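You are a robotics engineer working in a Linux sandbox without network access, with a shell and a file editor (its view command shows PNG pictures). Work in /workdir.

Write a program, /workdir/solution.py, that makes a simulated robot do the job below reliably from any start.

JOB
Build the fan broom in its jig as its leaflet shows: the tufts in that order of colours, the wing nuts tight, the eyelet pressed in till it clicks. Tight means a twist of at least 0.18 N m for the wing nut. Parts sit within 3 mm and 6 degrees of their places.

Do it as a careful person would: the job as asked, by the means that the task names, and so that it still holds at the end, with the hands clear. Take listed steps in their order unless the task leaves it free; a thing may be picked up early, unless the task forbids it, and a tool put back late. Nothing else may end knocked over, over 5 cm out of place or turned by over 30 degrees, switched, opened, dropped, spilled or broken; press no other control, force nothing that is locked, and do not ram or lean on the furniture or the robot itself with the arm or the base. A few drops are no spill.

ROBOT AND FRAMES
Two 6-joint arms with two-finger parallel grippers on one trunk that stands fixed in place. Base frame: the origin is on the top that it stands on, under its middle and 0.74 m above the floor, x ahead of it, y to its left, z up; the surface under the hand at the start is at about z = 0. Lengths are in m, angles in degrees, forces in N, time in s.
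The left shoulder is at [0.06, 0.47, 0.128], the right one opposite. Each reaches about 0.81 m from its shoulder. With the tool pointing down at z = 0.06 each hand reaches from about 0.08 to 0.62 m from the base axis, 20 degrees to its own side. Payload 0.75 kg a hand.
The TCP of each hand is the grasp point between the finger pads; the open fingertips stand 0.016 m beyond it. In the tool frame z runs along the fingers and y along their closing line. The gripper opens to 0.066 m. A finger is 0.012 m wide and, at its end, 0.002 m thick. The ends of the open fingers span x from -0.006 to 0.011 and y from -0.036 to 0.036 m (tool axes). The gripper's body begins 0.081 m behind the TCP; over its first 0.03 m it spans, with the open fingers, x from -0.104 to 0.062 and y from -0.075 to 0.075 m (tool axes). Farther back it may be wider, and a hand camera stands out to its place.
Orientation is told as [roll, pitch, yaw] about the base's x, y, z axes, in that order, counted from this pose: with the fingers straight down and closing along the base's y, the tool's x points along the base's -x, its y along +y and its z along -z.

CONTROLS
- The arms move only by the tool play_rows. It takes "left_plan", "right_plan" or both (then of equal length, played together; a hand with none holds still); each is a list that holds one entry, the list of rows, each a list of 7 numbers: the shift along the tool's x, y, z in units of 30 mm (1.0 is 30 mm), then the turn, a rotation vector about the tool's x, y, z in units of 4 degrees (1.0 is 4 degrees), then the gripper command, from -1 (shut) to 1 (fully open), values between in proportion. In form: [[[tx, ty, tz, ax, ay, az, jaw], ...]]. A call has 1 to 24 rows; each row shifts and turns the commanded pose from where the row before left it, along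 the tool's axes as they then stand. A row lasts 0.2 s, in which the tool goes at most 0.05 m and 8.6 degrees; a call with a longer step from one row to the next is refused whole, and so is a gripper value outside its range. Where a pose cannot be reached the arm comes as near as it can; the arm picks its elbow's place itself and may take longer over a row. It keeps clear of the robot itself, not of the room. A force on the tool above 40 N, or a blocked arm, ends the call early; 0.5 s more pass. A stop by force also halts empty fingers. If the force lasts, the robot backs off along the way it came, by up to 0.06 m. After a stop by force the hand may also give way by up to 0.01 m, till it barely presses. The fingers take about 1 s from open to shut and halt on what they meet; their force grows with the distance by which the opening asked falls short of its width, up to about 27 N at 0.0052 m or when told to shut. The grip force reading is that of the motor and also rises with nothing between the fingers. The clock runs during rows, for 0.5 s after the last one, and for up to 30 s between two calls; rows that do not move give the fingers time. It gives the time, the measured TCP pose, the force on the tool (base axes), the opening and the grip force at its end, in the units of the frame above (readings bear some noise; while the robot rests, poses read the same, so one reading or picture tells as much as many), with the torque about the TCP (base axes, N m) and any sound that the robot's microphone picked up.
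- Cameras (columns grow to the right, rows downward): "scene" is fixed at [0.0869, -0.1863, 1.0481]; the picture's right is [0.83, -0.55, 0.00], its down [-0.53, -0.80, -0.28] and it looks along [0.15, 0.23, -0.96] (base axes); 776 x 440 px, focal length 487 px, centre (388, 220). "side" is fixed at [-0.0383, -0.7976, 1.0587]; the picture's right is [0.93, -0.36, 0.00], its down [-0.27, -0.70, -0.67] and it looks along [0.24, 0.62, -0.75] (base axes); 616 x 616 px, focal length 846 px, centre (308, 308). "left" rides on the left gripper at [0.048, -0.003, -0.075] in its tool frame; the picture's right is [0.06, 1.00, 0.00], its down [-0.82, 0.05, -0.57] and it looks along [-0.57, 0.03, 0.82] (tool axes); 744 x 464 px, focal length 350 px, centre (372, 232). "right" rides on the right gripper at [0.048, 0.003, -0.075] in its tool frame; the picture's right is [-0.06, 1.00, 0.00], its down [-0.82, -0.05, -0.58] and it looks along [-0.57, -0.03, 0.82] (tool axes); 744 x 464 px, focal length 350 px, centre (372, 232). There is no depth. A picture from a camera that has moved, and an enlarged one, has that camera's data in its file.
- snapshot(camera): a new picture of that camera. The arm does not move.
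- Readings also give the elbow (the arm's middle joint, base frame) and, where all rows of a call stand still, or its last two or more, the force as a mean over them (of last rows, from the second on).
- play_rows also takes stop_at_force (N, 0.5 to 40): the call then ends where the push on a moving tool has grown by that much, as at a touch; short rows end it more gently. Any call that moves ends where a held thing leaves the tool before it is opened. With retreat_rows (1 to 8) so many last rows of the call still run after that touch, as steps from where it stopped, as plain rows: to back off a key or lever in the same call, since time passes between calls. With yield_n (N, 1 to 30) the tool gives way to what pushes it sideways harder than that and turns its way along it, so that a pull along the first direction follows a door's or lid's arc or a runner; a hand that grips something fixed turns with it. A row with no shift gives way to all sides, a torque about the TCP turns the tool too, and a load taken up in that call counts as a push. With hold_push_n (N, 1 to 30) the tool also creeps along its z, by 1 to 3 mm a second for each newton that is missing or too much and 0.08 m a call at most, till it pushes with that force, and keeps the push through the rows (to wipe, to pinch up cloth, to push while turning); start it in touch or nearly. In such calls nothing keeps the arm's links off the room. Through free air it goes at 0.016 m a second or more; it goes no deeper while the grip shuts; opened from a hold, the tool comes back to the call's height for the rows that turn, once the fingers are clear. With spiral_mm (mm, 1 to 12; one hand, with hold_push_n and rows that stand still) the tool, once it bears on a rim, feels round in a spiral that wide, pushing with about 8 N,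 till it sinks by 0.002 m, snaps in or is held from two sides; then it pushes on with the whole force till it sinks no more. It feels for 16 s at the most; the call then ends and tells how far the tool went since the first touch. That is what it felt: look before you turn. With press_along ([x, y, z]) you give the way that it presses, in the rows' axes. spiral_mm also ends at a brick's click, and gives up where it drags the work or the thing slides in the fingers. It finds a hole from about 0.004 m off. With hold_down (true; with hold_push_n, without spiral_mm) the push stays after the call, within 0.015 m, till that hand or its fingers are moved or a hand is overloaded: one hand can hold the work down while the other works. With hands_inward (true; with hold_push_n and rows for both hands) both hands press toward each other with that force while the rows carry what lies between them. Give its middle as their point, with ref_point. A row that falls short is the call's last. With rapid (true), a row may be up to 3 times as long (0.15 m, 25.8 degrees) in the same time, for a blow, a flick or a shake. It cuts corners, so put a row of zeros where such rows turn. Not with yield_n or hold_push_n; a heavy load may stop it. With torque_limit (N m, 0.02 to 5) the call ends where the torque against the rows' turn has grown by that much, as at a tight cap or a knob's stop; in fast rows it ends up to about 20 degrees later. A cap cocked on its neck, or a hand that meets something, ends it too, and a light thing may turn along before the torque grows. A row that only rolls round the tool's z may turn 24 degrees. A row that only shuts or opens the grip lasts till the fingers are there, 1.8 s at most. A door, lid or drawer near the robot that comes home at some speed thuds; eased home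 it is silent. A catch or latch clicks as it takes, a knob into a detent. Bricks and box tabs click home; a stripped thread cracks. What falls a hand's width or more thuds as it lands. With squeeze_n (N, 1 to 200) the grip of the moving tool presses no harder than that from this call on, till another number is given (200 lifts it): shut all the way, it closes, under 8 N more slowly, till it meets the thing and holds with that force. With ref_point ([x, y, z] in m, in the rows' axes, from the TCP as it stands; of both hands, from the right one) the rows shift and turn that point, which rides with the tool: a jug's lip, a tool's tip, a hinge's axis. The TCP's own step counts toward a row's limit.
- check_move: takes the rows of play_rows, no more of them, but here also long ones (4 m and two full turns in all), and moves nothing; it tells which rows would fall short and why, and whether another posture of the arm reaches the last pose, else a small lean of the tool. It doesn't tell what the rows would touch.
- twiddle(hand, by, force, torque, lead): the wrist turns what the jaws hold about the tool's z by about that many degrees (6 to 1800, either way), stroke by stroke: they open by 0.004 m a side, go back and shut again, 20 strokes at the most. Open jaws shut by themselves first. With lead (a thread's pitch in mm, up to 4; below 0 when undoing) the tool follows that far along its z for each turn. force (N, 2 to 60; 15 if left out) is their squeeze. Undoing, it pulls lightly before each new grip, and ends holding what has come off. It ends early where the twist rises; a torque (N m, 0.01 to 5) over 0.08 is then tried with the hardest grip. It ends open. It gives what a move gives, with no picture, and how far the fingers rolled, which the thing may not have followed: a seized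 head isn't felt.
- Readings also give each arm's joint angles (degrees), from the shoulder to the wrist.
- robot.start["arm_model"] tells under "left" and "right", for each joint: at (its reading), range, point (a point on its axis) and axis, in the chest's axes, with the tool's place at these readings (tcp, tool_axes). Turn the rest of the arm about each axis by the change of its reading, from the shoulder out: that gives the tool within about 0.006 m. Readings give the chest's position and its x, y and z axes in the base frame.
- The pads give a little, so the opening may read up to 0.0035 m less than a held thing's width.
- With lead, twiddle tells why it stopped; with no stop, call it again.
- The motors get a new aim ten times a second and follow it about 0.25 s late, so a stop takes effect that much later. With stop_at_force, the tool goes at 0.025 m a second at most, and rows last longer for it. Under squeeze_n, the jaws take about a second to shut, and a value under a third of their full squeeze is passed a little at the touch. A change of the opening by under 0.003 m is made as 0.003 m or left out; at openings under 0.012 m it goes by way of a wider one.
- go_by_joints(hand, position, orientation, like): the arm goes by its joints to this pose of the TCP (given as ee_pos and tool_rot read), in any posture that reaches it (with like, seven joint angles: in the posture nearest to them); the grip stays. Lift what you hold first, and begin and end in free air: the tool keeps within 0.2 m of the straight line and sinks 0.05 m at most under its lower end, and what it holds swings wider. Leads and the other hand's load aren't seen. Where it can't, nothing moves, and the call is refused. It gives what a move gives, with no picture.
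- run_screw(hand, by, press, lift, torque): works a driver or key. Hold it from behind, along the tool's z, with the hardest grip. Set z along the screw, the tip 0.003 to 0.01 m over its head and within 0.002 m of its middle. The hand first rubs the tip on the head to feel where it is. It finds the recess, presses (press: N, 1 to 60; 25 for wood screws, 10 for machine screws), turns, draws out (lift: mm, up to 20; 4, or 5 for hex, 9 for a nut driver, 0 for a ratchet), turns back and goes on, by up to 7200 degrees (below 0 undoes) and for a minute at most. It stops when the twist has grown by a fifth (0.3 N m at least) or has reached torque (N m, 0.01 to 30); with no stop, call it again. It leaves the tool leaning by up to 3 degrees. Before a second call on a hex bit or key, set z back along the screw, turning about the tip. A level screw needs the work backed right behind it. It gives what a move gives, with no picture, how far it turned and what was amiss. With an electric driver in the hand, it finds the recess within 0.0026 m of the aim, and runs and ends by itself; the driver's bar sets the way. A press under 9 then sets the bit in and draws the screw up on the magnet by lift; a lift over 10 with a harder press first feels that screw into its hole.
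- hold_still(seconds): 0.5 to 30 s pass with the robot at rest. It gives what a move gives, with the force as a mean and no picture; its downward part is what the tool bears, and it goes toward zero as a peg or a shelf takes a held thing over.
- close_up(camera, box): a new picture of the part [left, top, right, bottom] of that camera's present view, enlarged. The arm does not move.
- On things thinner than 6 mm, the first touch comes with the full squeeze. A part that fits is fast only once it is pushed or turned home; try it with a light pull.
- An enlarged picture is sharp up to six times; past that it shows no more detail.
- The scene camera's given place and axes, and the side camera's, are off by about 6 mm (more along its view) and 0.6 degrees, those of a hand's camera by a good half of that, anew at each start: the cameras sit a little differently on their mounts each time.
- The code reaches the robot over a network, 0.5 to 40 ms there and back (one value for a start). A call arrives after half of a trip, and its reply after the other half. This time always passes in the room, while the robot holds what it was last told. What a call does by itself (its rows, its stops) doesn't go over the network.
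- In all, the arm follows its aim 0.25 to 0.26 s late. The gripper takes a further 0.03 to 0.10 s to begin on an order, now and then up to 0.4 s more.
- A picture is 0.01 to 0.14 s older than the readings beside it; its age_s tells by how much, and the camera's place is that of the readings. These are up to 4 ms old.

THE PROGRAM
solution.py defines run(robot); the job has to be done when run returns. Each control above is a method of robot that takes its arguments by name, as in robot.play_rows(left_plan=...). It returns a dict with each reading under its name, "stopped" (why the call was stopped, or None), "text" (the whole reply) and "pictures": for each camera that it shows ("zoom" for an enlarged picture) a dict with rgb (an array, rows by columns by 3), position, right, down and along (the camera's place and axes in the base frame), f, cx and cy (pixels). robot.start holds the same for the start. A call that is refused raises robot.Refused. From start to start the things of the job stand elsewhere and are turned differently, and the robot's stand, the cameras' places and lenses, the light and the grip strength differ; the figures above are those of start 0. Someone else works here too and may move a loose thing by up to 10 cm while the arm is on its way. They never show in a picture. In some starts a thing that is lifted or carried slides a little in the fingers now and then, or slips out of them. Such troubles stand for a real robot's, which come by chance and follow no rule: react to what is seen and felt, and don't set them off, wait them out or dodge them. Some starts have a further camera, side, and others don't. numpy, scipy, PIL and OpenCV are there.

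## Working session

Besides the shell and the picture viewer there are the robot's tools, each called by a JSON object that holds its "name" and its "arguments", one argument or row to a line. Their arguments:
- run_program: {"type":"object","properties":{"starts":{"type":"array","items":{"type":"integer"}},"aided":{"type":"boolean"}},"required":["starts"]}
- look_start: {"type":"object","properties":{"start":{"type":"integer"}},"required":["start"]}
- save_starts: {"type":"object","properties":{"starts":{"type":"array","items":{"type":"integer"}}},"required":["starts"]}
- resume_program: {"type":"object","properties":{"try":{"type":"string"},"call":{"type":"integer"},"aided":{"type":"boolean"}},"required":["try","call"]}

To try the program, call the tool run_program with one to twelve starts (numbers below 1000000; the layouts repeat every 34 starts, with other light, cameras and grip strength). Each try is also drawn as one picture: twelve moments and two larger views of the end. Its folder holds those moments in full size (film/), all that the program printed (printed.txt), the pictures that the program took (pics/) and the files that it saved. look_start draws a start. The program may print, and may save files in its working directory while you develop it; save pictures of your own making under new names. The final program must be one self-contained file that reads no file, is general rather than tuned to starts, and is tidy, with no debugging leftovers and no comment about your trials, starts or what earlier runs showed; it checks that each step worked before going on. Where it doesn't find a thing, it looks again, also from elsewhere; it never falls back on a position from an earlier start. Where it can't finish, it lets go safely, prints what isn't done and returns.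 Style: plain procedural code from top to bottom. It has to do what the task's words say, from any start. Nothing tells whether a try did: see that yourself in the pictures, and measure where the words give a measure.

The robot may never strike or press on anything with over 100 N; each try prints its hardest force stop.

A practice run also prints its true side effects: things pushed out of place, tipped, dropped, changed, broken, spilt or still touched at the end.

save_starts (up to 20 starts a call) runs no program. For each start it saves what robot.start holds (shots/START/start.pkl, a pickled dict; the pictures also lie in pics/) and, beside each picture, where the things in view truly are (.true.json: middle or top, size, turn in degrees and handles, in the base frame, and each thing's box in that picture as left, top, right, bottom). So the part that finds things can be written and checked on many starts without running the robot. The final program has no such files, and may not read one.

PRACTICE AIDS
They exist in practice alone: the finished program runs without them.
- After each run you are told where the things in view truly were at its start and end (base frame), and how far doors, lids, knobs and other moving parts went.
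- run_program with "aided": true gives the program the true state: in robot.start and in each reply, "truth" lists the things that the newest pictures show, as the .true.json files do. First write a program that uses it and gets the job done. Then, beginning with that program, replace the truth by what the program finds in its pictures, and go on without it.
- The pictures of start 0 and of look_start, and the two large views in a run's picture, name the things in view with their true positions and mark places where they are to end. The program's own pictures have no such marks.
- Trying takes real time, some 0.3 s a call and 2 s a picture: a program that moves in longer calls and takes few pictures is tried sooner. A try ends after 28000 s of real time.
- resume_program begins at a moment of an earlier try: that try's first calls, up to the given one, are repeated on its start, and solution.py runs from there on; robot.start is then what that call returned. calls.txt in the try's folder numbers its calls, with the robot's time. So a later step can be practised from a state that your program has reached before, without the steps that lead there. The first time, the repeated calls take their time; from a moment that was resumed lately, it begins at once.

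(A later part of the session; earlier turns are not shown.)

View /workdir/viz/show.png

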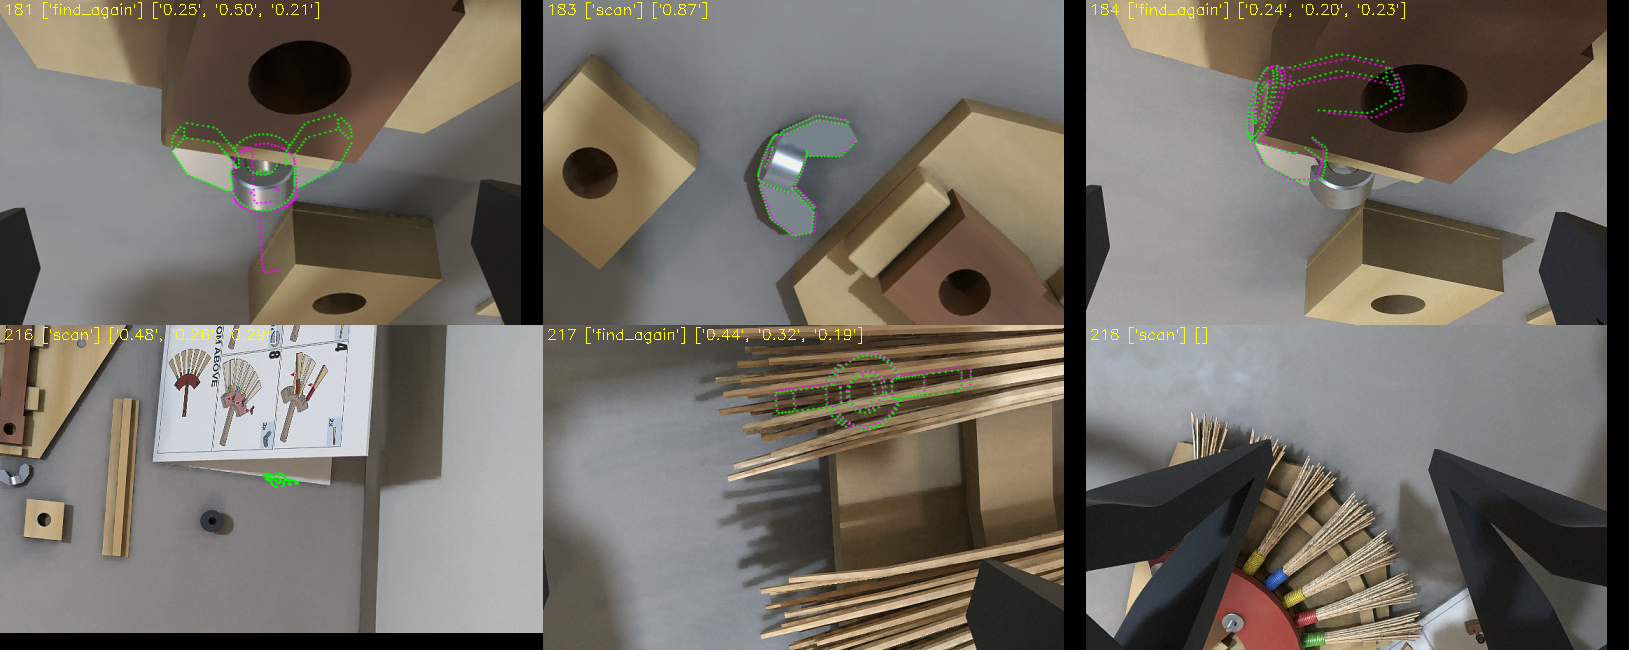

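```bash
cd /workdir; ls; wc -l src/*.py dev/hook.py
```

```text
ck
dev
exp
pics
runs
shots
solution.py
src
src_039
start0
viz
    83 src/a_base.py
   116 src/b_models.py
   204 src/c_vision.py
   337 src/d_arm.py
   207 src/e_calib.py
   291 src/f_search.py
   183 src/g_plan.py
   386 src/h_handle.py
   184 src/i_finish.py
   126 dev/hook.py
  2117 total
```

```bash
cd /workdir; cat src/h_handle.py
```

```text
# ---------------------------------------------------------------- picking up and putting down

# How high over its seat a part begins to go in, and how high it is let go.
SEATING = {'tuft': (13., .5), 'clamp': (21.3, 1.5), 'washer': (12.3, 5.5), 'nut': (4., -1.), 'eyelet': (10.5, 0.)}
# How far the plate and the clamp can move against the stock.
PLAY = np.array([1.5, 2, 1, 1.2, 1, .6])
# Where to aim, try by try, outward and sideways from the shoulder. A soft arm that presses down slides outward.
AIMS = ((-.2, 0), (-1.1, 0), (.8, 0), (-.2, 1), (-.2, -1), (-2, 0), (-1.1, 1.3), (-1.1, -1.3))


def name(part):
    return {BLUE: 'blue ', YELLOW: 'yellow ', RED: 'red ', GREEN: 'green ', None: ''}[part['colour']] + part['kind']


def offset(part, pose, other):
    """How far the part's middle lies off between two of its poses, and how far it is turned."""
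    return norm(middle_of(part, pose) - middle_of(part, other)), norm(untwist(inv(pose) @ other)[3:])


def close_look(hand, part, pose, margin):
    return take_close(hand, apply(pose, part['model']['points']), margin)


def forget(part, reason):
    """Note that the part is not where it was thought to be."""
    part.update(last=middle_of(part), pose=None, done=False)
    raise Trouble(f'the {name(part)} {reason}')


def find_again(hand, part):
    """Look for the part about where it should lie."""
    pic, middle = close_look(hand, part, part['pose'], 22), middle_of(part)
    if part['kind'] in METAL:
        score, _, pose = recognise(pic, middle, 16, [part])
        pose = pose if score > .9 else None
    else:
        pose = fit_coloured(pic, part, part['pose'])
    if pose is None:
        ROOM['mistakes'].append((part['kind'], middle))
        forget(part, 'was not where it had been seen')
    part['pose'] = min(alike(part, levelled(part, pose)), key=lambda same: offset(part, same, part['pose'])[1])


def pick(hand, part, hold):
    """Take hold of the part and lift it; tells whether it lay as planned."""
    arm, planned = ARM[hand], part['pose']
    take_turn(hand)
    arm['jaw'] = FULL_OPEN
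    travel(hand, planned @ hold['pose'] @ shift(z=-45))
    find_again(hand, part)
    moved = max(offset(part, planned, part['pose']))
    before, now = (effort(hand, pose @ hold['pose'], hold['opening'], obstacles(part)) for pose in (planned, part['pose']))
    if moved > 14 or (moved > 3 and now > before + 3):
        return False
    arm['jaw'] = min(FULL_OPEN, hold['opening'] + 14)
    go(hand, part['pose'] @ hold['pose'] @ shift(z=-20), 20, 1.5)
    pose, share = fit_part(close_look(hand, part, part['pose'], 8), part, part['pose'], 2)
    if share < .4:
        forget(part, 'was gone when the hand came down')
    if not close_on(hand, pose @ hold['pose'], hold):
        back_off(hand, hold['opening'])
        raise Trouble(f'the fingers missed the {name(part)}')
    held = inv(tool(hand)) @ pose
    arm.update(part=part, hold=hold)
    note_held(hand, shift(y=-apply(held @ hold['pose'], hold['pinch'])[1]) @ held)
    slide(hand, shift(z=20) @ tool(hand), 7)
    check_hold(hand)
    return True


def close_on(hand, goal, hold):
    """Bring the fingers round a part and shut them; tells whether they hold it."""
    jaws(hand, hold['opening'])
    poised = shift(z=2.5 * hold['touches']) @ goal
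    slide(hand, poised @ shift(z=-3), 5)
    settle(hand, poised, .8, 3)
    if hold['touches']:
        touch_down(hand, goal)
    relax(hand)
    if apply(tool(hand), TIP)[2] > apply(goal, TIP)[2] + 4.5:
        return False
    jaws(hand, 0)
    return hold['width'] - 5 < ARM[hand]['width'] < hold['width'] + 3


def note_held(hand, held):
    corners = apply(held, np.vstack(ARM[hand]['part']['pieces'])[::2])
    ARM[hand].update(held=held, load=np.c_[corners, np.zeros(len(corners))])


def is_holding(hand):
    return ARM[hand]['part'] is not None and ARM[hand]['width'] > ARM[hand]['hold']['width'] - 6


def look_in_hand(hand):
    """See how the part sits in the fingers, for it may have slid; tells whether it was made out."""
    arm, part = ARM[hand], ARM[hand]['part']
    if not is_holding(hand):
        raise Trouble(f'the {name(part)} slipped out of the fingers')
    pic = close_look(hand, part, tool(hand) @ arm['held'], 10)
    pose = track(pic, part, pic['tool'] @ arm['held'], pic['tool'] @ shift(*arm['hold']['pinch']))
    if pose is not None:
        note_held(hand, inv(pic['tool']) @ pose)
    return pose is not None


def check_hold(hand):
    """Make sure that the part sits in the fingers about as it should."""
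    arm = ARM[hand]
    if not look_in_hand(hand) or lean(arm['hold']['pose'] @ arm['held']) > 22:
        raise Trouble(f'the {name(arm["part"])} sits askew in the fingers')


def track(pic, part, known, pinch):
    """The pose of a held part, which can only have slid and turned about the pinch, or None."""
    reaches = np.array((3, 1.5, .7, 0) if part['kind'] in METAL else (9, 6, 3, 0)) * pic['f'] / 100
    expected, best = max(len(outline(part['model'], pic, known)[0]), 25), (.33, None)
    rolls = (0, -13, 13) if part['kind'] == 'nut' else (0,)
    for x, z, angle, rolled in itertools.product((0, -5, 5), (0, 4), (0, -15, 15, -35, 35, -55, 55), rolls):
        guess = pinch @ shift(x, 0, z) @ turn('y', angle) @ inv(pinch) @ known @ turn('z', rolled)
        pose, share, count = fit_model(part['model'], pic, guess, (3, .5, 1.5, 1.5, 6, 2), reaches, pinch)[:3]
        best = max(best, (min(share, count / expected) - .12 * bool(x or z or angle), pose), key=lambda fit: fit[0])
        if best[0] > .62:
            break
    return best[1]


def back_off(hand, opening):
    """Let go and draw the hand back."""
    jaws(hand, opening)
    ARM[hand].update(load=np.zeros((0, 4)), part=None)
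    pose = tool(hand)
    path = straight(hand, pose, pose @ shift(z=-45), 10) or raised(hand, pose)
    if path:
        glide(hand, path)
    jaws(hand, FULL_OPEN)


def put_down(hand, release):
    """Set the held part down on the table in this pose."""
    arm, part = ARM[hand], ARM[hand]['part']
    travel(hand, shift(z=15) @ release @ inv(arm['held']))
    check_hold(hand)
    goal = shift(z=-.5) @ release @ inv(arm['held'])
    slide(hand, shift(z=4) @ goal, 4)
    slide(hand, goal, 2)
    part['pose'] = tool(hand) @ arm['held']
    back_off(hand, arm['hold']['opening'])
    find_again(hand, part)


def put_aside(hand):
    """Put what the hand holds back where it lay on the table, or else at the handiest free place."""
    arm, part = ARM[hand], ARM[hand]['part']
    solids = obstacles(part)
    rests = [(0, part['pose'])] if floors(middle_of(part), 7)[0] == 0 else []
    rests += [(8, rest) for rest in resting_places(part, [hand], tool(hand)[:3, 3], solids + seated_hulls(PARTS))]
    poses = [(detour + cost + rise, shift(z=rise) @ release) for rise in (0, 3, 6, 12) for detour, rest in rests
             for cost, release in releases(part, rest)]
    for held in (arm['held'], inv(arm['hold']['pose'])):
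        release = easiest([(0, hand, dict(arm['hold'], pose=inv(held)))], poses, solids)[3]
        if release is not None:
            travel(hand, shift(z=15) @ release @ inv(held))
            slide(hand, release @ inv(held), 3)
            break
    part['pose'] = tool(hand) @ arm['held']
    back_off(hand, arm['hold']['opening'])


def recover():
    """After a trouble, put down what a hand still holds, or note where it fell."""
    for hand in HANDS:
        arm, part = ARM[hand], ARM[hand]['part']
        if part is not None:
            jaws(hand, 0)
            if is_holding(hand):
                put_aside(hand)
            else:
                part.update(last=middle_of(part, tool(hand) @ arm['held']), pose=None)
                arm.update(load=np.zeros((0, 4)), part=None)


# ---------------------------------------------------------------- fitting the parts into the jig

def look_at_seat(hand, seat, guess):
    """The stock's pose as the hand's camera has it, about this seat; the stock has some play in its jig."""
    pic, part = take(hand), ARM[hand]['part']
    for piece in part['pieces'] if part else ():
        hide(pic, pic['tool'] @ ARM[hand]['held'], piece, 5)
    doubt, middle = np.r_[3, 3, 2, .5, .5, .5, PLAY / 2], shift(*seat[:3, 3])
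    fits = (fit_model(ROOM['model'], pic, guess, doubt, reaches, guess @ middle, play=ROOM['play'])
            for reaches in ((4, 3, 3), (8, 4, 3), (14, 8, 4, 3)))
    pose, share, _, _, found = max(fits, key=lambda fit: fit[1] - .02 * norm((fit[0] @ middle - guess @ middle)[:3, 3]))
    if share < .4:
        return guess
    ROOM['play'] = np.clip(found, -PLAY, PLAY)
    return pose


def find_mark(hand, jig):
    """How far the stud or the hole that the held part is meant for lies off its place."""
    part = ARM[hand]['part']
    if part['kind'] == 'eyelet':
        top, model = HANDLE_TOP, make_model([(prism(circle(6.5, corners=32), HANDLE_TOP - .02, HANDLE_TOP), HOLE)], .5, BROWN)
    else:
        top, model = STUD_TOP, make_model([(stud_solid(STUD_TOP - 8, corners=24), STEEL)], .5, DULL)
    place = jig @ shift(*(STUDS[1] if part['kind'] == 'clamp' else part['seat'][:2, 3]))
    pic = take_close(hand, apply(place, model['points']), 8)
    score, pose = next(match_outline(pic, model, [place], apply(place, (0, 0, top)), 3.5, 12, .15), (0, None))
    return shift(*(inv(place) @ pose)[:2, 3]) if score > .45 else np.eye(4)


def look_past(hand, seat):
    """Hold the part beside and over its seat, so that the camera sees that; gives the stock's pose and the seat in it."""
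    arm, part = ARM[hand], ARM[hand]['part']
    above = ROOM['jig'] @ shift(0, 30 * (part['kind'] == 'clamp'), SEATING[part['kind']][0]) @ seat @ inv(arm['held'])
    back = -np.r_[above[:2, 0], 0] * (part['kind'] != 'tuft')
    poses = [shift(*(back * way + (0, 0, height))) @ above for way, height in ((24, 17), (14, 24), (0, 36), (0, 17))]
    pivot = flat(*poses[2][:2, 3], bearing(hand, above[:3, 3]), poses[2][2, 3])
    poses += [pivot @ turn('y', -leaning) @ inv(pivot) @ poses[2] for leaning in range(2, 15, 2)]
    travel(hand, within_reach(hand, poses))
    check_hold(hand)
    jig = look_at_seat(hand, seat, ROOM['jig'])
    return jig, seat if part['kind'] == 'tuft' else find_mark(hand, jig) @ seat


def held_off(hand, pose, q=None):
    """How far the held part's foot is from where it would be in this pose, and how far it is turned from it."""
    arm = ARM[hand]
    now, foot = forward(hand, (arm['q'] if q is None else q) + arm['offsets']) @ arm['held'], (0, MIDDLE[arm['part']['kind']][1], 0)
    return np.r_[apply(now, foot) - apply(pose, foot), wrap(heading(now) - heading(pose))]


def sink(hand, goal, drop):
    """Let the held part down by so much, towards a pose.

    Friction spoils every turning back, so shoulder and elbow only go on as they went; waist and wrist make up for the miss.
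    """
    arm, steering = ARM[hand], np.eye(6)[[0, 4, 5]]
    end = inverse(hand, shift(z=-drop) @ tool(hand)) - arm['offsets']
    miss, *others = (held_off(hand, goal, q)[[0, 1, 3]] for q in (end, *(end + steering)))
    step = end - arm['q'] - .7 * np.clip(miss @ inv(others - miss), (-.6, -1.2, -3), (.6, 1.2, 3)) @ steering
    sent = inverse(hand, arm['sent'])
    sent[[0, 5]] = (arm['q'] + FRICTION * np.clip(step / FINE, -1, 1))[[0, 5]]
    play(hand, [forward(hand, sent + step)])


def lower(hand, goal):
    """Lower the held part step by step, till it has come to this pose or sticks."""
    lag, left = 0, held_off(hand, goal)[2]
    while left > .8 and lag < 6:
        drop = np.clip(left, 1.5, 2.5)
        sink(hand, goal, drop)
        before, left = left, held_off(hand, goal)[2]
        lag = max(0, lag + drop - (before - left))


def try_seat(hand, seat, aim):
    """One try at getting the held part into its seat; gives the stock's pose and the seat in it, or None.

    A tuft is let down short of its slot's end, or of the clamp if that is on already, and then pushed in.
    """
    arm, part = ARM[hand], ARM[hand]['part']
    entry, release = SEATING[part['kind']]
    jig, seat = look_past(hand, seat)
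    short = seat @ shift(y=41 if seated('clamp') else 4) if part['kind'] == 'tuft' else seat
    aimed = shift(*apply(turn('z', bearing(hand, tool(hand)[:3, 3])), (*aim, 0)))

    def straight_by(height):
        return shift(z=height) @ tool(hand)

    slide(hand, within_reach(hand, (shift(z=entry + height) @ jig @ short @ inv(arm['held']) for height in (21, 16, 11, 7))), 8)
    slide(hand, straight_by(-5), 2.5)
    lower(hand, aimed @ shift(z=entry + 6) @ jig @ short)
    check_hold(hand)
    lower(hand, aimed @ shift(z=entry - 5) @ jig @ short)
    doubtful = not look_in_hand(hand) and part['kind'] == 'washer'
    height = held_off(hand, jig @ short)[2]
    if doubtful or height > entry - 2.3 or lean(tool(hand) @ arm['held']) > 12:
        slide(hand, straight_by(entry + 7 - height), 4)
        return None
    if release < entry - 6:
        lower(hand, straight_by(release - height) @ arm['held'])
    if part['kind'] == 'tuft':
        slide(hand, shift(z=release) @ jig @ seat @ shift(y=-3) @ inv(arm['held']), 2)
    return jig, seat


def insert(hand, planned):
    """Bring the held part to its seat, in about the planned pose, and let go there; tells whether it sits."""
    arm, part = ARM[hand], ARM[hand]['part']
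    seat = shift(z=-SEATING[part['kind']][1]) @ inv(ROOM['jig']) @ planned
    jig, seat = next(filter(None, (try_seat(hand, seat, aim) for aim in AIMS)), (None, None))
    if jig is None:
        raise Trouble(f'the {name(part)} would not go in')
    part['pose'] = ROOM['jig'] @ seat
    back_off(hand, min(arm['hold']['opening'], arm['hold']['width'] + 11))
    return check_seat(hand, part, seat, jig)


def binding_off(pic, part, seat):
    """How far the outer end of a tuft's binding lies off its place, along the slot of this seat."""
    along, angle = np.meshgrid(np.arange(41, 80, .5), np.radians(np.arange(-40, 41, 10)))
    pixels = project(pic, np.stack([6.8 * np.sin(angle), along, 6.8 * np.cos(angle)], -1), seat)[0]
    bound = (likeness(sample(pic['rgb'], np.clip(pixels, -9, 9999)), part['colour'], .2) > .4).mean(0) > .3
    return along[0, np.cumsum(bound - .5).argmax()] - 59.7 if in_view(pic, pixels).mean() > .8 else np.inf


def find_in_seat(pic, part, seat):
    """The pose of a part that is in this seat or close to it, or None."""
    if part['kind'] in METAL:
        guess = next(match_outline(pic, part['model'], [seat], middle_of(part, seat), 5, 28, .4), (0, seat))[1]
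        pose, share = fit_part(pic, part, guess, 1.5, 2)
        return pose if share > .35 else None
    if part['kind'] == 'tuft' and seated('clamp'):
        return seat if abs(binding_off(pic, part, seat)) < 2.8 else None
    return fit_coloured(pic, part, seat, height=.7)


def check_seat(hand, part, seat, jig):
    """See whether the part sits in its seat, in doubt also from other sides, and if so make it a part of the jig."""
    seen = False
    for turned in (None, 60, -60):
        if part['done'] or (turned and not look_from(hand, middle_of(part, jig @ seat), 130, turned)):
            continue
        jig = look_at_seat(hand, seat, jig)
        pose = find_in_seat(close_look(hand, part, jig @ seat, 10 if part['kind'] in METAL else 15), part, jig @ seat)
        if pose is not None:
            off, askew = offset(part, pose, jig @ seat)
            part['done'] = off < 4 and lean(pose) < 7 if part['kind'] in METAL else off < 2.2 and askew < 4
            part['pose'], seen = ROOM['jig'] @ inv(jig) @ pose, True
    if not seen:
        forget(part, 'was not seen in its seat')
    rebuild_jig()
    return part['done']


def check_tufts():
    """See that the tufts still lie in their slots; one that has been moved has to go in again."""
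    doubtful = seated('tuft')
    for hand, turned in itertools.product(sorted(HANDS, key=is_parked), (0, 70, -70)):
        if doubtful and look_from(hand, apply(ROOM['jig'], (0, 130, 30)), 200, turned):
            jig = look_at_seat(hand, JIG_MIDDLE, ROOM['jig'])
            pic = take_close(hand, np.array([apply(jig @ part['seat'], (0, 60, 0)) for part in doubtful]), 30)
            doubtful = [part for part in doubtful if abs(binding_off(pic, part, jig @ part['seat'])) > 3.5]
    for part in doubtful:
        part.update(last=middle_of(part), pose=None, done=False)
    rebuild_jig()


def rebuild_jig():
    """The jig's model with the parts that sit in it."""
    solids = jig_solids()
    for part in (part for part in PARTS if part['done']):
        if part['kind'] == 'clamp':
            solids += [(apply(part['seat'], corners), material) for corners, material in part['solids']]
        else:
            solids += [(apply(inv(ROOM['jig']) @ part['pose'], piece), UNSURE) for piece in part['pieces']]
    ROOM['model'] = make_model(solids, 3)


def bring(part, aside=False):
    """One move of a part, to its seat or to a better place on the table; tells whether that was all that is needed."""
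    if part['pose'] is None and not search([part], part['last']):
        raise Trouble(f'the {name(part)} was not found')
    release = shift(z=SEATING[part['kind']][1]) @ ROOM['jig'] @ part['seat']
    seats = [release @ turn('z', angle) for angle in range(0, 360, 15 if part['kind'] in METAL else 360)]
    move = plan(part, seats, aside)
    if move is None:
        ROOM['mistakes'].append((part['kind'], middle_of(part)))
        forget(part, 'lies where no hand can take it')
    hand, hold, part['pose'], goal, seating = move
    working_at = part['pose']
    try:
        if not pick(hand, part, hold):
            return False
        working_at = goal
        if seating:
            return insert(hand, goal)
        put_down(hand, goal)
        return aside
    except Trouble:
        ROOM['misses'].append((hand, working_at @ hold['pose']))
        raise
```

```bash
cd /workdir; cat src/i_finish.py src/f_search.py
```

```text
# ---------------------------------------------------------------- tightening the nuts and pressing the eyelet home

NUT_START, NUT_HOME = 51., 45.3
FORK, FORK_OPEN = 22., 50.
STROKE_END = 110.


def wrist_angle(hand):
    return SIGN[hand] * ARM[hand]['q'][5]


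def over(hand, point, leaning):
    """The tool with the middle of its axis at a point, leaning towards its shoulder, the wrist at its middle."""
    return shift(*point) @ pointing(bearing(hand, point), -leaning)


def working_lean(point):
    """The hand that reaches a point most nearly from straight above, and how far it has to lean."""
    for leaning in range(0, 31, 2):
        for hand in sorted(HANDS, key=lambda hand: norm(point[:2] - shoulder(hand)[:2])):
            q = joints_for(hand, over(hand, point, leaning) @ shift(z=-TIP[2] - 30))
            if q is not None and q[2] > 40:
                return hand, leaning
    raise Trouble('no hand reaches a nut from above')


def look_at_nut(hand, part, stud):
    """The nut's pose on its stud as the hand's camera has it, and its height over the jig."""
    jig = look_at_seat(hand, stud, ROOM['jig'])
    pic = close_look(hand, part, jig @ stud @ shift(z=NUT_HOME + 3), 12)
    fits = [fit_part(pic, part, jig @ stud @ flat(0, 0, yaw, z), 1.5) for z in (NUT_START, NUT_HOME) for yaw in range(0, 180, 20)]
    pose, share = max(fits, key=lambda fit: fit[1])
    if share < .4:
        forget(part, 'was not seen on its stud')
    part['pose'] = ROOM['jig'] @ inv(jig) @ pose
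    return pose, (inv(jig) @ pose)[2, 3]


def feels_tight(hand, centre):
    """Turn slowly, with both fingers on the wings, till the twist is reached twice at the same place."""
    stops = []
    while len(stops) < 5:
        roll(hand, -12)
        settle(hand, centre @ turn('z', wrist_angle(hand) - SIGN[hand] * joints_for(hand, centre)[5]) @ shift(-2.5), .8, 3)
        if 'torque' not in (roll(hand, min(50, STROKE_END + 55 - wrist_angle(hand)), 2.1, torque_limit=.27) or ''):
            return False
        stops.append(wrist_angle(hand))
        if len(stops) > 1 and abs(stops[-1] - stops[-2]) < 6:
            return True
    return False


def tighten(part):
    """Spin a nut down with the fingers as a fork beside its wings, and make it tight; tells whether it is."""
    stud = shift(*part['seat'][:2, 3])
    hand, leaning = working_lean(apply(ROOM['jig'] @ stud, (0, 0, 53)))
    height = 60 + leaning / 10
    take_turn(hand)
    ARM[hand]['jaw'] = FULL_OPEN
    travel(hand, over(hand, apply(ROOM['jig'] @ stud, (0, 0, height)), leaning) @ shift(z=7 - TIP[2] - 30))
    pose, foot = look_at_nut(hand, part, stud)
    centre = over(hand, apply(pose, (0, 0, height - foot)), leaning) @ shift(z=7 - TIP[2])

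    def rolled(angle):
        return centre @ turn('z', angle - SIGN[hand] * joints_for(hand, centre)[5])

    along = wrap(heading(inv(rolled(0)) @ pose) + 10, 180) - 10
    ARM[hand]['jaw'] = FORK_OPEN
    slide(hand, rolled(along) @ shift(z=-30))
    go(hand, rolled(along), 6, .7)
    tight = False
    for stroke in range(24):
        jaws(hand, FORK)
        if ARM[hand]['width'] > FORK + 3:
            jaws(hand, FORK_OPEN)
            roll(hand, -60 if wrist_angle(hand) > -100 else 60)
            continue
        gentle = stroke > 2 * (foot - NUT_HOME) - 4
        stop = roll(hand, STROKE_END - wrist_angle(hand), 9 if gentle else 20, torque_limit=.1)
        tight = 'torque' in (stop or '') and feels_tight(hand, centre)
        roll(hand, -20)
        jaws(hand, FORK_OPEN)
        if tight:
            break
        roll(hand, -180 if wrist_angle(hand) > 15 else -1)
        if stop:
            settle(hand, rolled(wrist_angle(hand)), .8, 3)
    back_off(hand, FORK_OPEN)
    return look_at_nut(hand, part, stud)[1] < NUT_HOME + 1.8 and tight


def press_home(part):
    """Press on the eyelet's head with the fingertips till it clicks; tells whether it did."""
    if 'snap' in ROOM['heard'] or 'click' in ROOM['heard']:
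        return True
    hand, leaning = working_lean(apply(part['pose'], (0, 0, 21)))
    arm, touching = ARM[hand], shift(-TIP[0], 0, -TIP[2])
    take_turn(hand)
    arm['jaw'] = FULL_OPEN
    travel(hand, over(hand, apply(part['pose'], (0, 0, 21)), leaning) @ touching @ shift(z=-25))
    pose, share = fit_part(close_look(hand, part, part['pose'], 8), part, part['pose'], 2)
    if share < .35:
        forget(part, 'was not seen in its hole')
    top = over(hand, apply(pose, (0, 0, 21)), leaning) @ touching
    jaws(hand, 14)
    go(hand, top @ shift(z=-2), 8, .6)
    play_rows(hand, [row(hand, np.zeros(6))] * 14, hold_push_n=30)
    resync(hand)
    for depth in (14, 18, 23):
        if 'snap' not in ROOM['heard'] and 'click' not in ROOM['heard']:
            play(hand, [arm['sent'] @ shift(z=depth)], depth / 3)
            resync(hand)
    back_off(hand, 14)
    return 'snap' in ROOM['heard'] or 'click' in ROOM['heard']


# ---------------------------------------------------------------- the job

TUFTS = ((0, BLUE), (-1, YELLOW), (1, YELLOW), (-2, RED), (2, RED), (-3, GREEN), (3, GREEN))


def list_parts():
    """The parts in the leaflet's order, each with its seat in the jig."""
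    parts = [make_part('tuft', colour, turn('z', -slot * SLOT_PITCH) @ shift(0, SLOT_END + .2, 27)) for slot, colour in TUFTS]
    parts.append(make_part('clamp', seat=shift(z=FAN_TOP)))
    parts += [make_part(kind, seat=shift(*stud, z)) for kind, z in (('washer', CLAMP_TOP), ('nut', NUT_START)) for stud in STUDS]
    return parts + [make_part('eyelet', seat=shift(*EYE_HOLE, 19.5))]


def fit_in(part):
    """Seat a part if it does not sit yet, and make it fast if it needs that; tells whether it is finished."""
    if not part['done']:
        ROOM['heard'] = ''
        if not bring(part):
            return False
    part['fast'] = {'nut': tighten, 'eyelet': press_home}.get(part['kind'], bool)(part)
    return part['fast']


def unfinished():
    return [part for part in PARTS if not (part['done'] and part['fast'])]


def keep_trying(step, part, tries):
    """Repeat a step till it has worked; gives None, or why it did not."""
    reason = f'the {name(part)} did not go into place'
    for _ in range(tries):
        try:
            recover()
            if step(part):
                return None
        except Trouble as trouble:
            reason = str(trouble)
    return reason


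def build():
    """Do the steps in order; gives None, or why the next one cannot be done."""
    search(PARTS)
    for part in PARTS:
        if is_in_the_way(part):
            keep_trying(lambda part: bring(part, aside=True), part, 5)
    for _ in range(2 * len(PARTS)):
        reason = keep_trying(fit_in, unfinished()[0], 14)
        if not reason and len(seated('tuft')) == len(TUFTS):
            check_tufts()
        if reason or not unfinished():
            return reason
    return 'the tufts do not stay in their slots'


def run(robot):
    PARTS[:] = list_parts()
    try:
        set_up(robot)
        reason = build()
    except Trouble as trouble:
        reason = str(trouble)
    for step in (recover, lambda: park('left'), lambda: park('right')):
        try:
            step()
        except Trouble as trouble:
            print(f'While clearing the hands: {trouble}.')
    print(f'Not done: {", ".join(map(name, unfinished()))}; {reason}.' if unfinished() else 'The broom is built.')
# ---------------------------------------------------------------- recognising the parts

SHAPES = {'clamp': clamp_solids, 'washer': washer_solids, 'nut': nut_solids, 'eyelet': eyelet_solids}
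MIDDLE = {'tuft': (0, 31, 0), 'clamp': (0, 101, 4.5), 'washer': (0, 0, 1.3), 'nut': (0, 0, 10), 'eyelet': (0, 0, 14)}
METAL = ('washer', 'nut', 'eyelet')
# The ways a part can rest on a level face, each with the span of headings over which it looks different.
RESTS = {'tuft': [(shift(0, -31, 7), 360)], 'clamp': [(shift(0, -101), 360)], 'washer': [(np.eye(4), 1)],
         'nut': [(np.eye(4), 180), *((shift(0, 10, 7) @ turn('x', 90) @ turn('z', rolled), 360) for rolled in (0, -16, 16)),
                 (shift(z=5.9) @ turn('x', 115) @ shift(z=-10), 360)],
         'eyelet': [(np.eye(4), 1), (shift(0, 14, 11.5) @ turn('x', 90), 360), (shift(z=21) @ turn('x', 180), 1)]}


def make_part(kind, colour=None, seat=None):
    solids = tuft_solids(colour) if kind == 'tuft' else SHAPES[kind]()
    model = make_model(solids, *{'tuft': (2, DULL, .5), 'clamp': (3, DULL)}.get(kind, [1]))
    pieces = {'tuft': [corners for corners, _ in solids], 'clamp': arc(73, 129, 54, 0, 9, 4)}.get(kind, [model['corners']])
    return dict(kind=kind, colour=colour, solids=solids, model=model, pieces=pieces, seat=seat,
                pose=None, last=None, done=False, fast=False)


def middle_of(part, pose=None):
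    return apply(part['pose'] if pose is None else pose, MIDDLE[part['kind']])


def alike(part, pose):
    """The poses in which the part looks the same as in this one."""
    step = {'washer': 15, 'eyelet': 15, 'nut': 180}.get(part['kind'], 360)
    return [pose @ turn('z', angle) for angle in range(0, 360, step)]


def hulls(parts):
    return [faces(apply(part['pose'], piece)) for part in parts if part['pose'] is not None for piece in part['pieces']]


def seated(kind):
    return [part for part in PARTS if part['done'] and part['kind'] == kind]


def floors(point, radius):
    """The heights of the level faces within this radius of a point, the highest first."""
    levels = [(CLAMP_TOP, hulls([clamp])) for clamp in seated('clamp')]
    levels += [(z, [solid for solid in ROOM['fittings'] if solid_top(solid) > z - 1]) for z in (HANDLE_TOP, 12)]
    return [z for z, solids in levels if distance(solids, np.array([(*point[:2], z - 1)]))[0] < radius] + [0]


def solid_top(solid):
    return -solid[solid[:, 2].argmax(), 3]


def on_level(pic, pixels, height):
    """Where the rays through these pixels meet the level plane at this height."""
    rays = np.c_[(pixels - pic['centre']) / pic['f'], np.ones(len(pixels))] @ pic['pose'][:3, :3].T
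    return pic['pose'][:3, 3] + rays * (height - pic['pose'][2, 3]) / rays[:, 2:]


def edge_field(rgb, seen, softness):
    """Each cell's edge as a complex number: up to 1 long, at twice the angle of the edge's normal."""
    down, across = np.gradient(np.log(cv2.GaussianBlur(rgb, (0, 0), .6) + 12), axis=(0, 1))
    field = ((across + 1j * down) ** 2).sum(2)
    return field / (np.abs(field) + softness ** 2) * cv2.erode(seen.astype(np.uint8), np.ones((3, 3)))


def standouts(pic, area, height):
    """Small grey things with edges in many directions, the plainest first."""
    rgb, seen, places = top_view(pic, area, height, 2)
    field = edge_field(rgb, seen, .08) * likeness(cv2.GaussianBlur(rgb, (0, 0), 1), STEEL, .12)
    size, real, imaginary = (cv2.GaussianBlur(np.float32(a), (0, 0), 4) for a in (np.abs(field), field.real, field.imag))
    score = size - np.hypot(real, imaginary)
    peaks = (score == cv2.dilate(score, np.ones((13, 13)))) & (score > .08)
    return places[peaks][np.argsort(-score[peaks])]


def match_outline(pic, model, poses, middle, radius, extent, cell):
    """For each pose, the best match of the model's outline with the picture, shifted by up to the radius, as (score, pose)."""
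    steps, half, whole = round(radius / cell), round(extent / cell), dict(pic, free=np.ones_like(pic['free']))
    area = np.repeat(middle[:2], 2) + np.tile((-steps - half, steps + half + .5), 2) * cell
    field, size = edge_field(*top_view(pic, area, middle[2], cell)[:2], .04), 2 * steps + 1
    for pose in poses:
        shown, normals, _ = outline(model, whole, pose)
        if len(shown) > 10:
            pixels = project(pic, model['points'][shown], pose)[0]
            at, ahead = ((on_level(pic, p, middle[2]) - middle) @ (1, 1j, 0) / cell for p in (pixels, pixels + normals[:, ::-1] * (1, -1)))
            columns, rows = (np.clip(a.round(), -half, half).astype(int) + half for a in (at.real, at.imag))
            weights = -np.exp(-2j * np.angle(ahead - at)) / len(shown)
            score = sum((field[v:v + size, u:u + size] * w).real for u, v, w in zip(columns, rows, weights))
            v, u = np.unravel_index(score.argmax(), score.shape)
            yield score[v, u], shift((u - steps) * cell, (v - steps) * cell) @ pose


def spot_metal(pic, part, point, radius):
    """The best match of a metal part near this point in each of its rests, as (score, pose)."""
    for floor, (rest, span) in itertools.product(floors(point, radius + 12), RESTS[part['kind']]):
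        middle = on_level(pic, project(pic, point[None])[0], floor + 8)[0]
        poses = (flat(*middle[:2], yaw, floor) @ rest for yaw in range(0, span, 10))
        matches = match_outline(pic, part['model'], poses, middle, radius, 28, .5 if pic['camera'] in HANDS else 1)
        yield max((match for match in matches if floors(middle_of(part, match[1]), 7)[0] == floor),
                  key=lambda match: match[0], default=(0., None))


def spot_coloured(pic, part, area, floor=0):
    """Matches of a tuft's binding or of the clamp by their colour, as (score, pose), the best first."""
    colour, rest, cell = part['solids'][0][1], RESTS[part['kind']][0][0], 2.5
    coloured = [corners for corners, material in part['solids'] if material == colour]
    radius = norm(apply(rest, np.vstack(coloured))[:, :2], axis=1).max() + 14
    rgb, seen, places = top_view(pic, np.add(area, np.array([-1, 1, -1, 1]) * radius), floor + 8, cell)

    def stencil(yaw):
        inner = paint(coloured, turn('z', yaw) @ rest, radius, cell)
        around = cv2.dilate(inner, np.ones((9, 9))) - cv2.dilate(inner, np.ones((3, 3)))
        inner = cv2.erode(inner, np.ones((2, 2)))
        return [inner / inner.sum() - around / around.sum()]

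    score, yaws = best_matches([np.where(seen, likeness(rgb, colour, .17), .35)], stencil, range(0, 360, 5))
    score *= ((places[..., :2] >= area[::2]) & (places[..., :2] <= area[1::2])).all(2)
    while score.max() > .35:
        peak = np.unravel_index(score.argmax(), score.shape)
        poses = [flat(*places[peak][:2], yaws[peak] + flip, floor) @ rest for flip in (0, 180)]
        yield score[peak], max(poses, key=lambda pose: straw_at(pic, pose)) if part['kind'] == 'tuft' else poses[0]
        score[norm(places - places[peak], axis=2) < radius] = 0


def straw_at(pic, pose):
    """How much the picture looks like straw, in colour and grain, where a tuft in this pose has its straw."""
    x, y = np.meshgrid(np.arange(-12, 12.1, .75), np.arange(64, 110, 1.5))
    pixels = project(pic, np.stack([x, y, np.full(x.shape, 3.)], -1), pose)[0]
    seen = cv2.erode(in_view(pic, pixels).astype(np.uint8), np.ones((3, 3))) > 0
    if (seen & (np.abs(x) < 4)).sum() < 30:
        return .6
    rgb = sample(pic['rgb'], np.clip(pixels, -9, 9999))
    along, across = np.minimum(np.abs(np.gradient(np.log(rgb.mean(2) + 12))), .15)
    return 20 * (across - along)[seen].mean() + likeness(rgb, STRAW, .08)[seen & (np.abs(x) < 4)].mean()


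def fit_part(pic, part, guess, doubt, tilt=1., height=2.5):
    """A part's pose fitted to the picture, and the share of its outline that fits."""
    middle = middle_of(part, guess)
    reaches = np.array((2, 1.2, .6, .3, 0)) * doubt * pic['f'] / project(pic, middle)[1]
    doubts = doubt, doubt, height, tilt, tilt, 2 * doubt
    pose, share, count = fit_model(part['model'], pic, guess, doubts, reaches, shift(*middle))[:3]
    return pose, share * (count > 20)


def fit_coloured(pic, part, guess, **doubts):
    """The pose of a tuft or the clamp that lies about where it is guessed, or None."""
    area = np.repeat(middle_of(part, guess)[:2], 2) + (-20, 20, -20, 20)
    spots = spot_coloured(pic, part, area, (guess @ inv(RESTS[part['kind']][0][0]))[2, 3])
    fits = (fit_part(pic, part, pose, 4, **doubts) for pose in [pose for _, pose in itertools.islice(spots, 1)] + [guess])
    return next((pose for pose, share in fits if share > .5), None)


def levelled(part, pose):
    """The pose with the height and lean of the rest that it is near, if it is near one."""
    floor = floors(middle_of(part, pose), 7)[0]
    for (rest, _), same in itertools.product(RESTS[part['kind']], alike(part, pose)):
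        place = same @ inv(rest)
        if place[2, 2] > .991 and abs(place[2, 3] - floor) < 8:
            return flat(*(middle_of(part, pose)[:2]), heading(place), floor) @ rest
    return pose


def is_dark(pic, part, pose):
    """Whether the part is much darker than what lies around it, as the eyelet is."""
    corners, middle = apply(pose, part['model']['corners']), middle_of(part, pose)
    inner, outer = (sample(pic['rgb'], project(pic, points[None])[0]).mean(2)
                    for points in (middle + (corners - middle) * .8, np.c_[circle(32, middle[:2], 32), np.zeros(32)]))
    return np.median(inner) < .5 * np.median(outer)


def recognise(pic, point, radius, parts):
    """Which of these metal parts is near this point, as (score, kind, pose); a score under 1 means none."""
    best = (0., None, None)
    for kind, part in {part['kind']: part for part in parts}.items():
        matches = list(spot_metal(pic, part, point, radius))
        top = max(score for score, _ in matches)
        for score, pose in matches:
            if score > max(.3, top - .15) and is_dark(pic, part, pose) == (kind == 'eyelet'):
                pose, share = fit_part(pic, part, pose, 2)
                best = max(best, (top + share - .15 * (kind == 'washer'), kind, pose), key=lambda match: match[0])
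    return best


# ---------------------------------------------------------------- searching the table

def table_cells():
    """Points of the table top where a part can lie."""
    x, y = np.meshgrid(np.arange(-90, ROOM['jig'][0, 3] + 380, 20.), ROOM['jig'][1, 3] + np.arange(-535, 710, 20.))
    cells = np.c_[x.ravel(), y.ravel(), np.full(x.size, 9.)]
    reached = np.min([norm(cells[:, :2] - shoulder(hand)[:2], axis=1) for hand in HANDS], 0) < 740
    return cells[reached & (distance(ROOM['tall'], cells) > 0)]


def in_sight(lens, points, solids):
    """Which points the camera sees well, from above and past these solids."""
    pixels, depth = project(lens, points)
    rays = lens['pose'][:3, 3] - points
    good = in_view(lens, pixels) & (depth > 20) & (norm(rays[:, :2], axis=1) < 1.2 * rays[:, 2])
    for share in (0, .05, .12, .25, .5):
        good[good] = distance(solids, points[good] + rays[good] * share) > 0
    return good


def scan(camera, cells):
    """Take a picture and enter the missing parts that it shows among these cells."""
    pic = take(camera)
    screens = ROOM['tall'] + [faces(arm_hull(hand)) for hand in HANDS if hand != camera]
    shown = in_sight(pic, cells, screens)
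    if not shown.any():
        return
    area = np.c_[cells[shown, :2].min(0) - 15, cells[shown, :2].max(0) + 15].ravel()

    def is_new(point, kind):
        known = hulls(part for part in PARTS if not part['done'] or kind == part['kind'])
        return (norm(cells[:, :2] - point[:2], axis=1).min() < 25 and in_sight(pic, point[None], screens)[0]
                and sum(norm(point[:2] - place[:2]) < 12 for what, place in ROOM['mistakes'] if what == kind) <= (camera in HANDS)
                and (not known or distance(known, point[None])[0] > 2))

    def enter(score, kind, pose):
        for part in missing(kind)[:1]:
            if score > 1.05 and is_new(middle_of(part, pose), kind):
                part['pose'] = levelled(part, pose)

    for part in sorted(missing('clamp', 'tuft'), key=lambda part: part['kind']):
        part['pose'] = next((pose for score, pose in spot_coloured(pic, part, area)
                             if score > .5 and is_new(middle_of(part, pose), part['kind'])), None)
    closes, doubtful = [], []
    for point in [point for point in standouts(pic, area, 9) if is_new(point, None)][:40]:
        if missing(*METAL) and is_new(point, None):
            around = point + prism(circle(32, corners=4), 0, 0)
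            if not any(in_view(close, project(close, around)[0]).all() for close in closes):
                closes.append(take_close(camera, around, 8))
            close = max(closes, key=lambda close: in_view(close, project(close, around)[0]).sum())
            doubtful.append(recognise(close, point, 14, missing(*METAL)))
            if doubtful[-1][0] > 1.4:
                enter(*doubtful.pop())
    for match in sorted(doubtful, key=lambda match: -match[0]):
        enter(*match)


def missing(*kinds):
    return [part for part in PARTS if part['pose'] is None and part['kind'] in kinds]


def sweep(cells, height):
    """Bring a hand's camera over these cells, view by view; gives that hand each time."""
    views = []
    for hand in HANDS:
        lens = dict(CAMERA[hand], pose=ARM[hand]['mount'], free=CAMERA[hand]['free'].copy())
        hide_fingers(lens, np.eye(4), FULL_OPEN)
        lens['free'] = cv2.erode(lens['free'], np.ones((61, 61)), borderValue=0)
        for angle, radius, turned, pitch in itertools.product(range(-60, 125, 15), (220, 320, 420, 500), (0, 90, -90), (0, 22)):
            pose = flat(*shoulder(hand)[:2], angle * SIGN[hand], height) @ shift(radius) @ pointing(turned, pitch)
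            if is_free(hand, pose, 25):
                views.append((hand, pose, in_sight(dict(lens, pose=pose @ ARM[hand]['mount']), cells, ROOM['tall'])))
    left, chosen = np.ones(len(cells), bool), []
    while views:
        hand, pose, seen = max(views, key=lambda view: (view[2] & left).sum())
        if (seen & left).sum() < 4:
            break
        left &= ~seen
        chosen.append((hand, pose))
    for hand in sorted(HANDS, key=lambda hand: (hand == 'left') != bool(missing('tuft'))):
        for pose in [pose for who, pose in chosen if who == hand]:
            ARM[hand]['jaw'] = FULL_OPEN
            take_turn(hand)
            travel(hand, pose)
            yield hand


def cameras(near):
    """Ever new views of the table as (camera, cells): around a point first, then from the fixed cameras, then all over."""
    cells = table_cells()
    if near is not None:
        around = cells[norm(cells[:, :2] - near[:2], axis=1) < 135]
        yield from ((hand, around) for hand in sweep(around, 170))
    cells = cells[distance(ROOM['low'][1:], cells) > 0]
    for hand in HANDS:
        park(hand)
    yield from ((camera, cells) for camera in ROOM['fixed'])
    yield from ((hand, cells) for hand in sweep(cells, 260))


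def search(parts, near=None):
    """Look till these parts are found."""
    for camera, cells in cameras(near):
        scan(camera, cells)
        if all(part['pose'] is not None for part in parts):
            return True
    ROOM['mistakes'] = []
    return False
```

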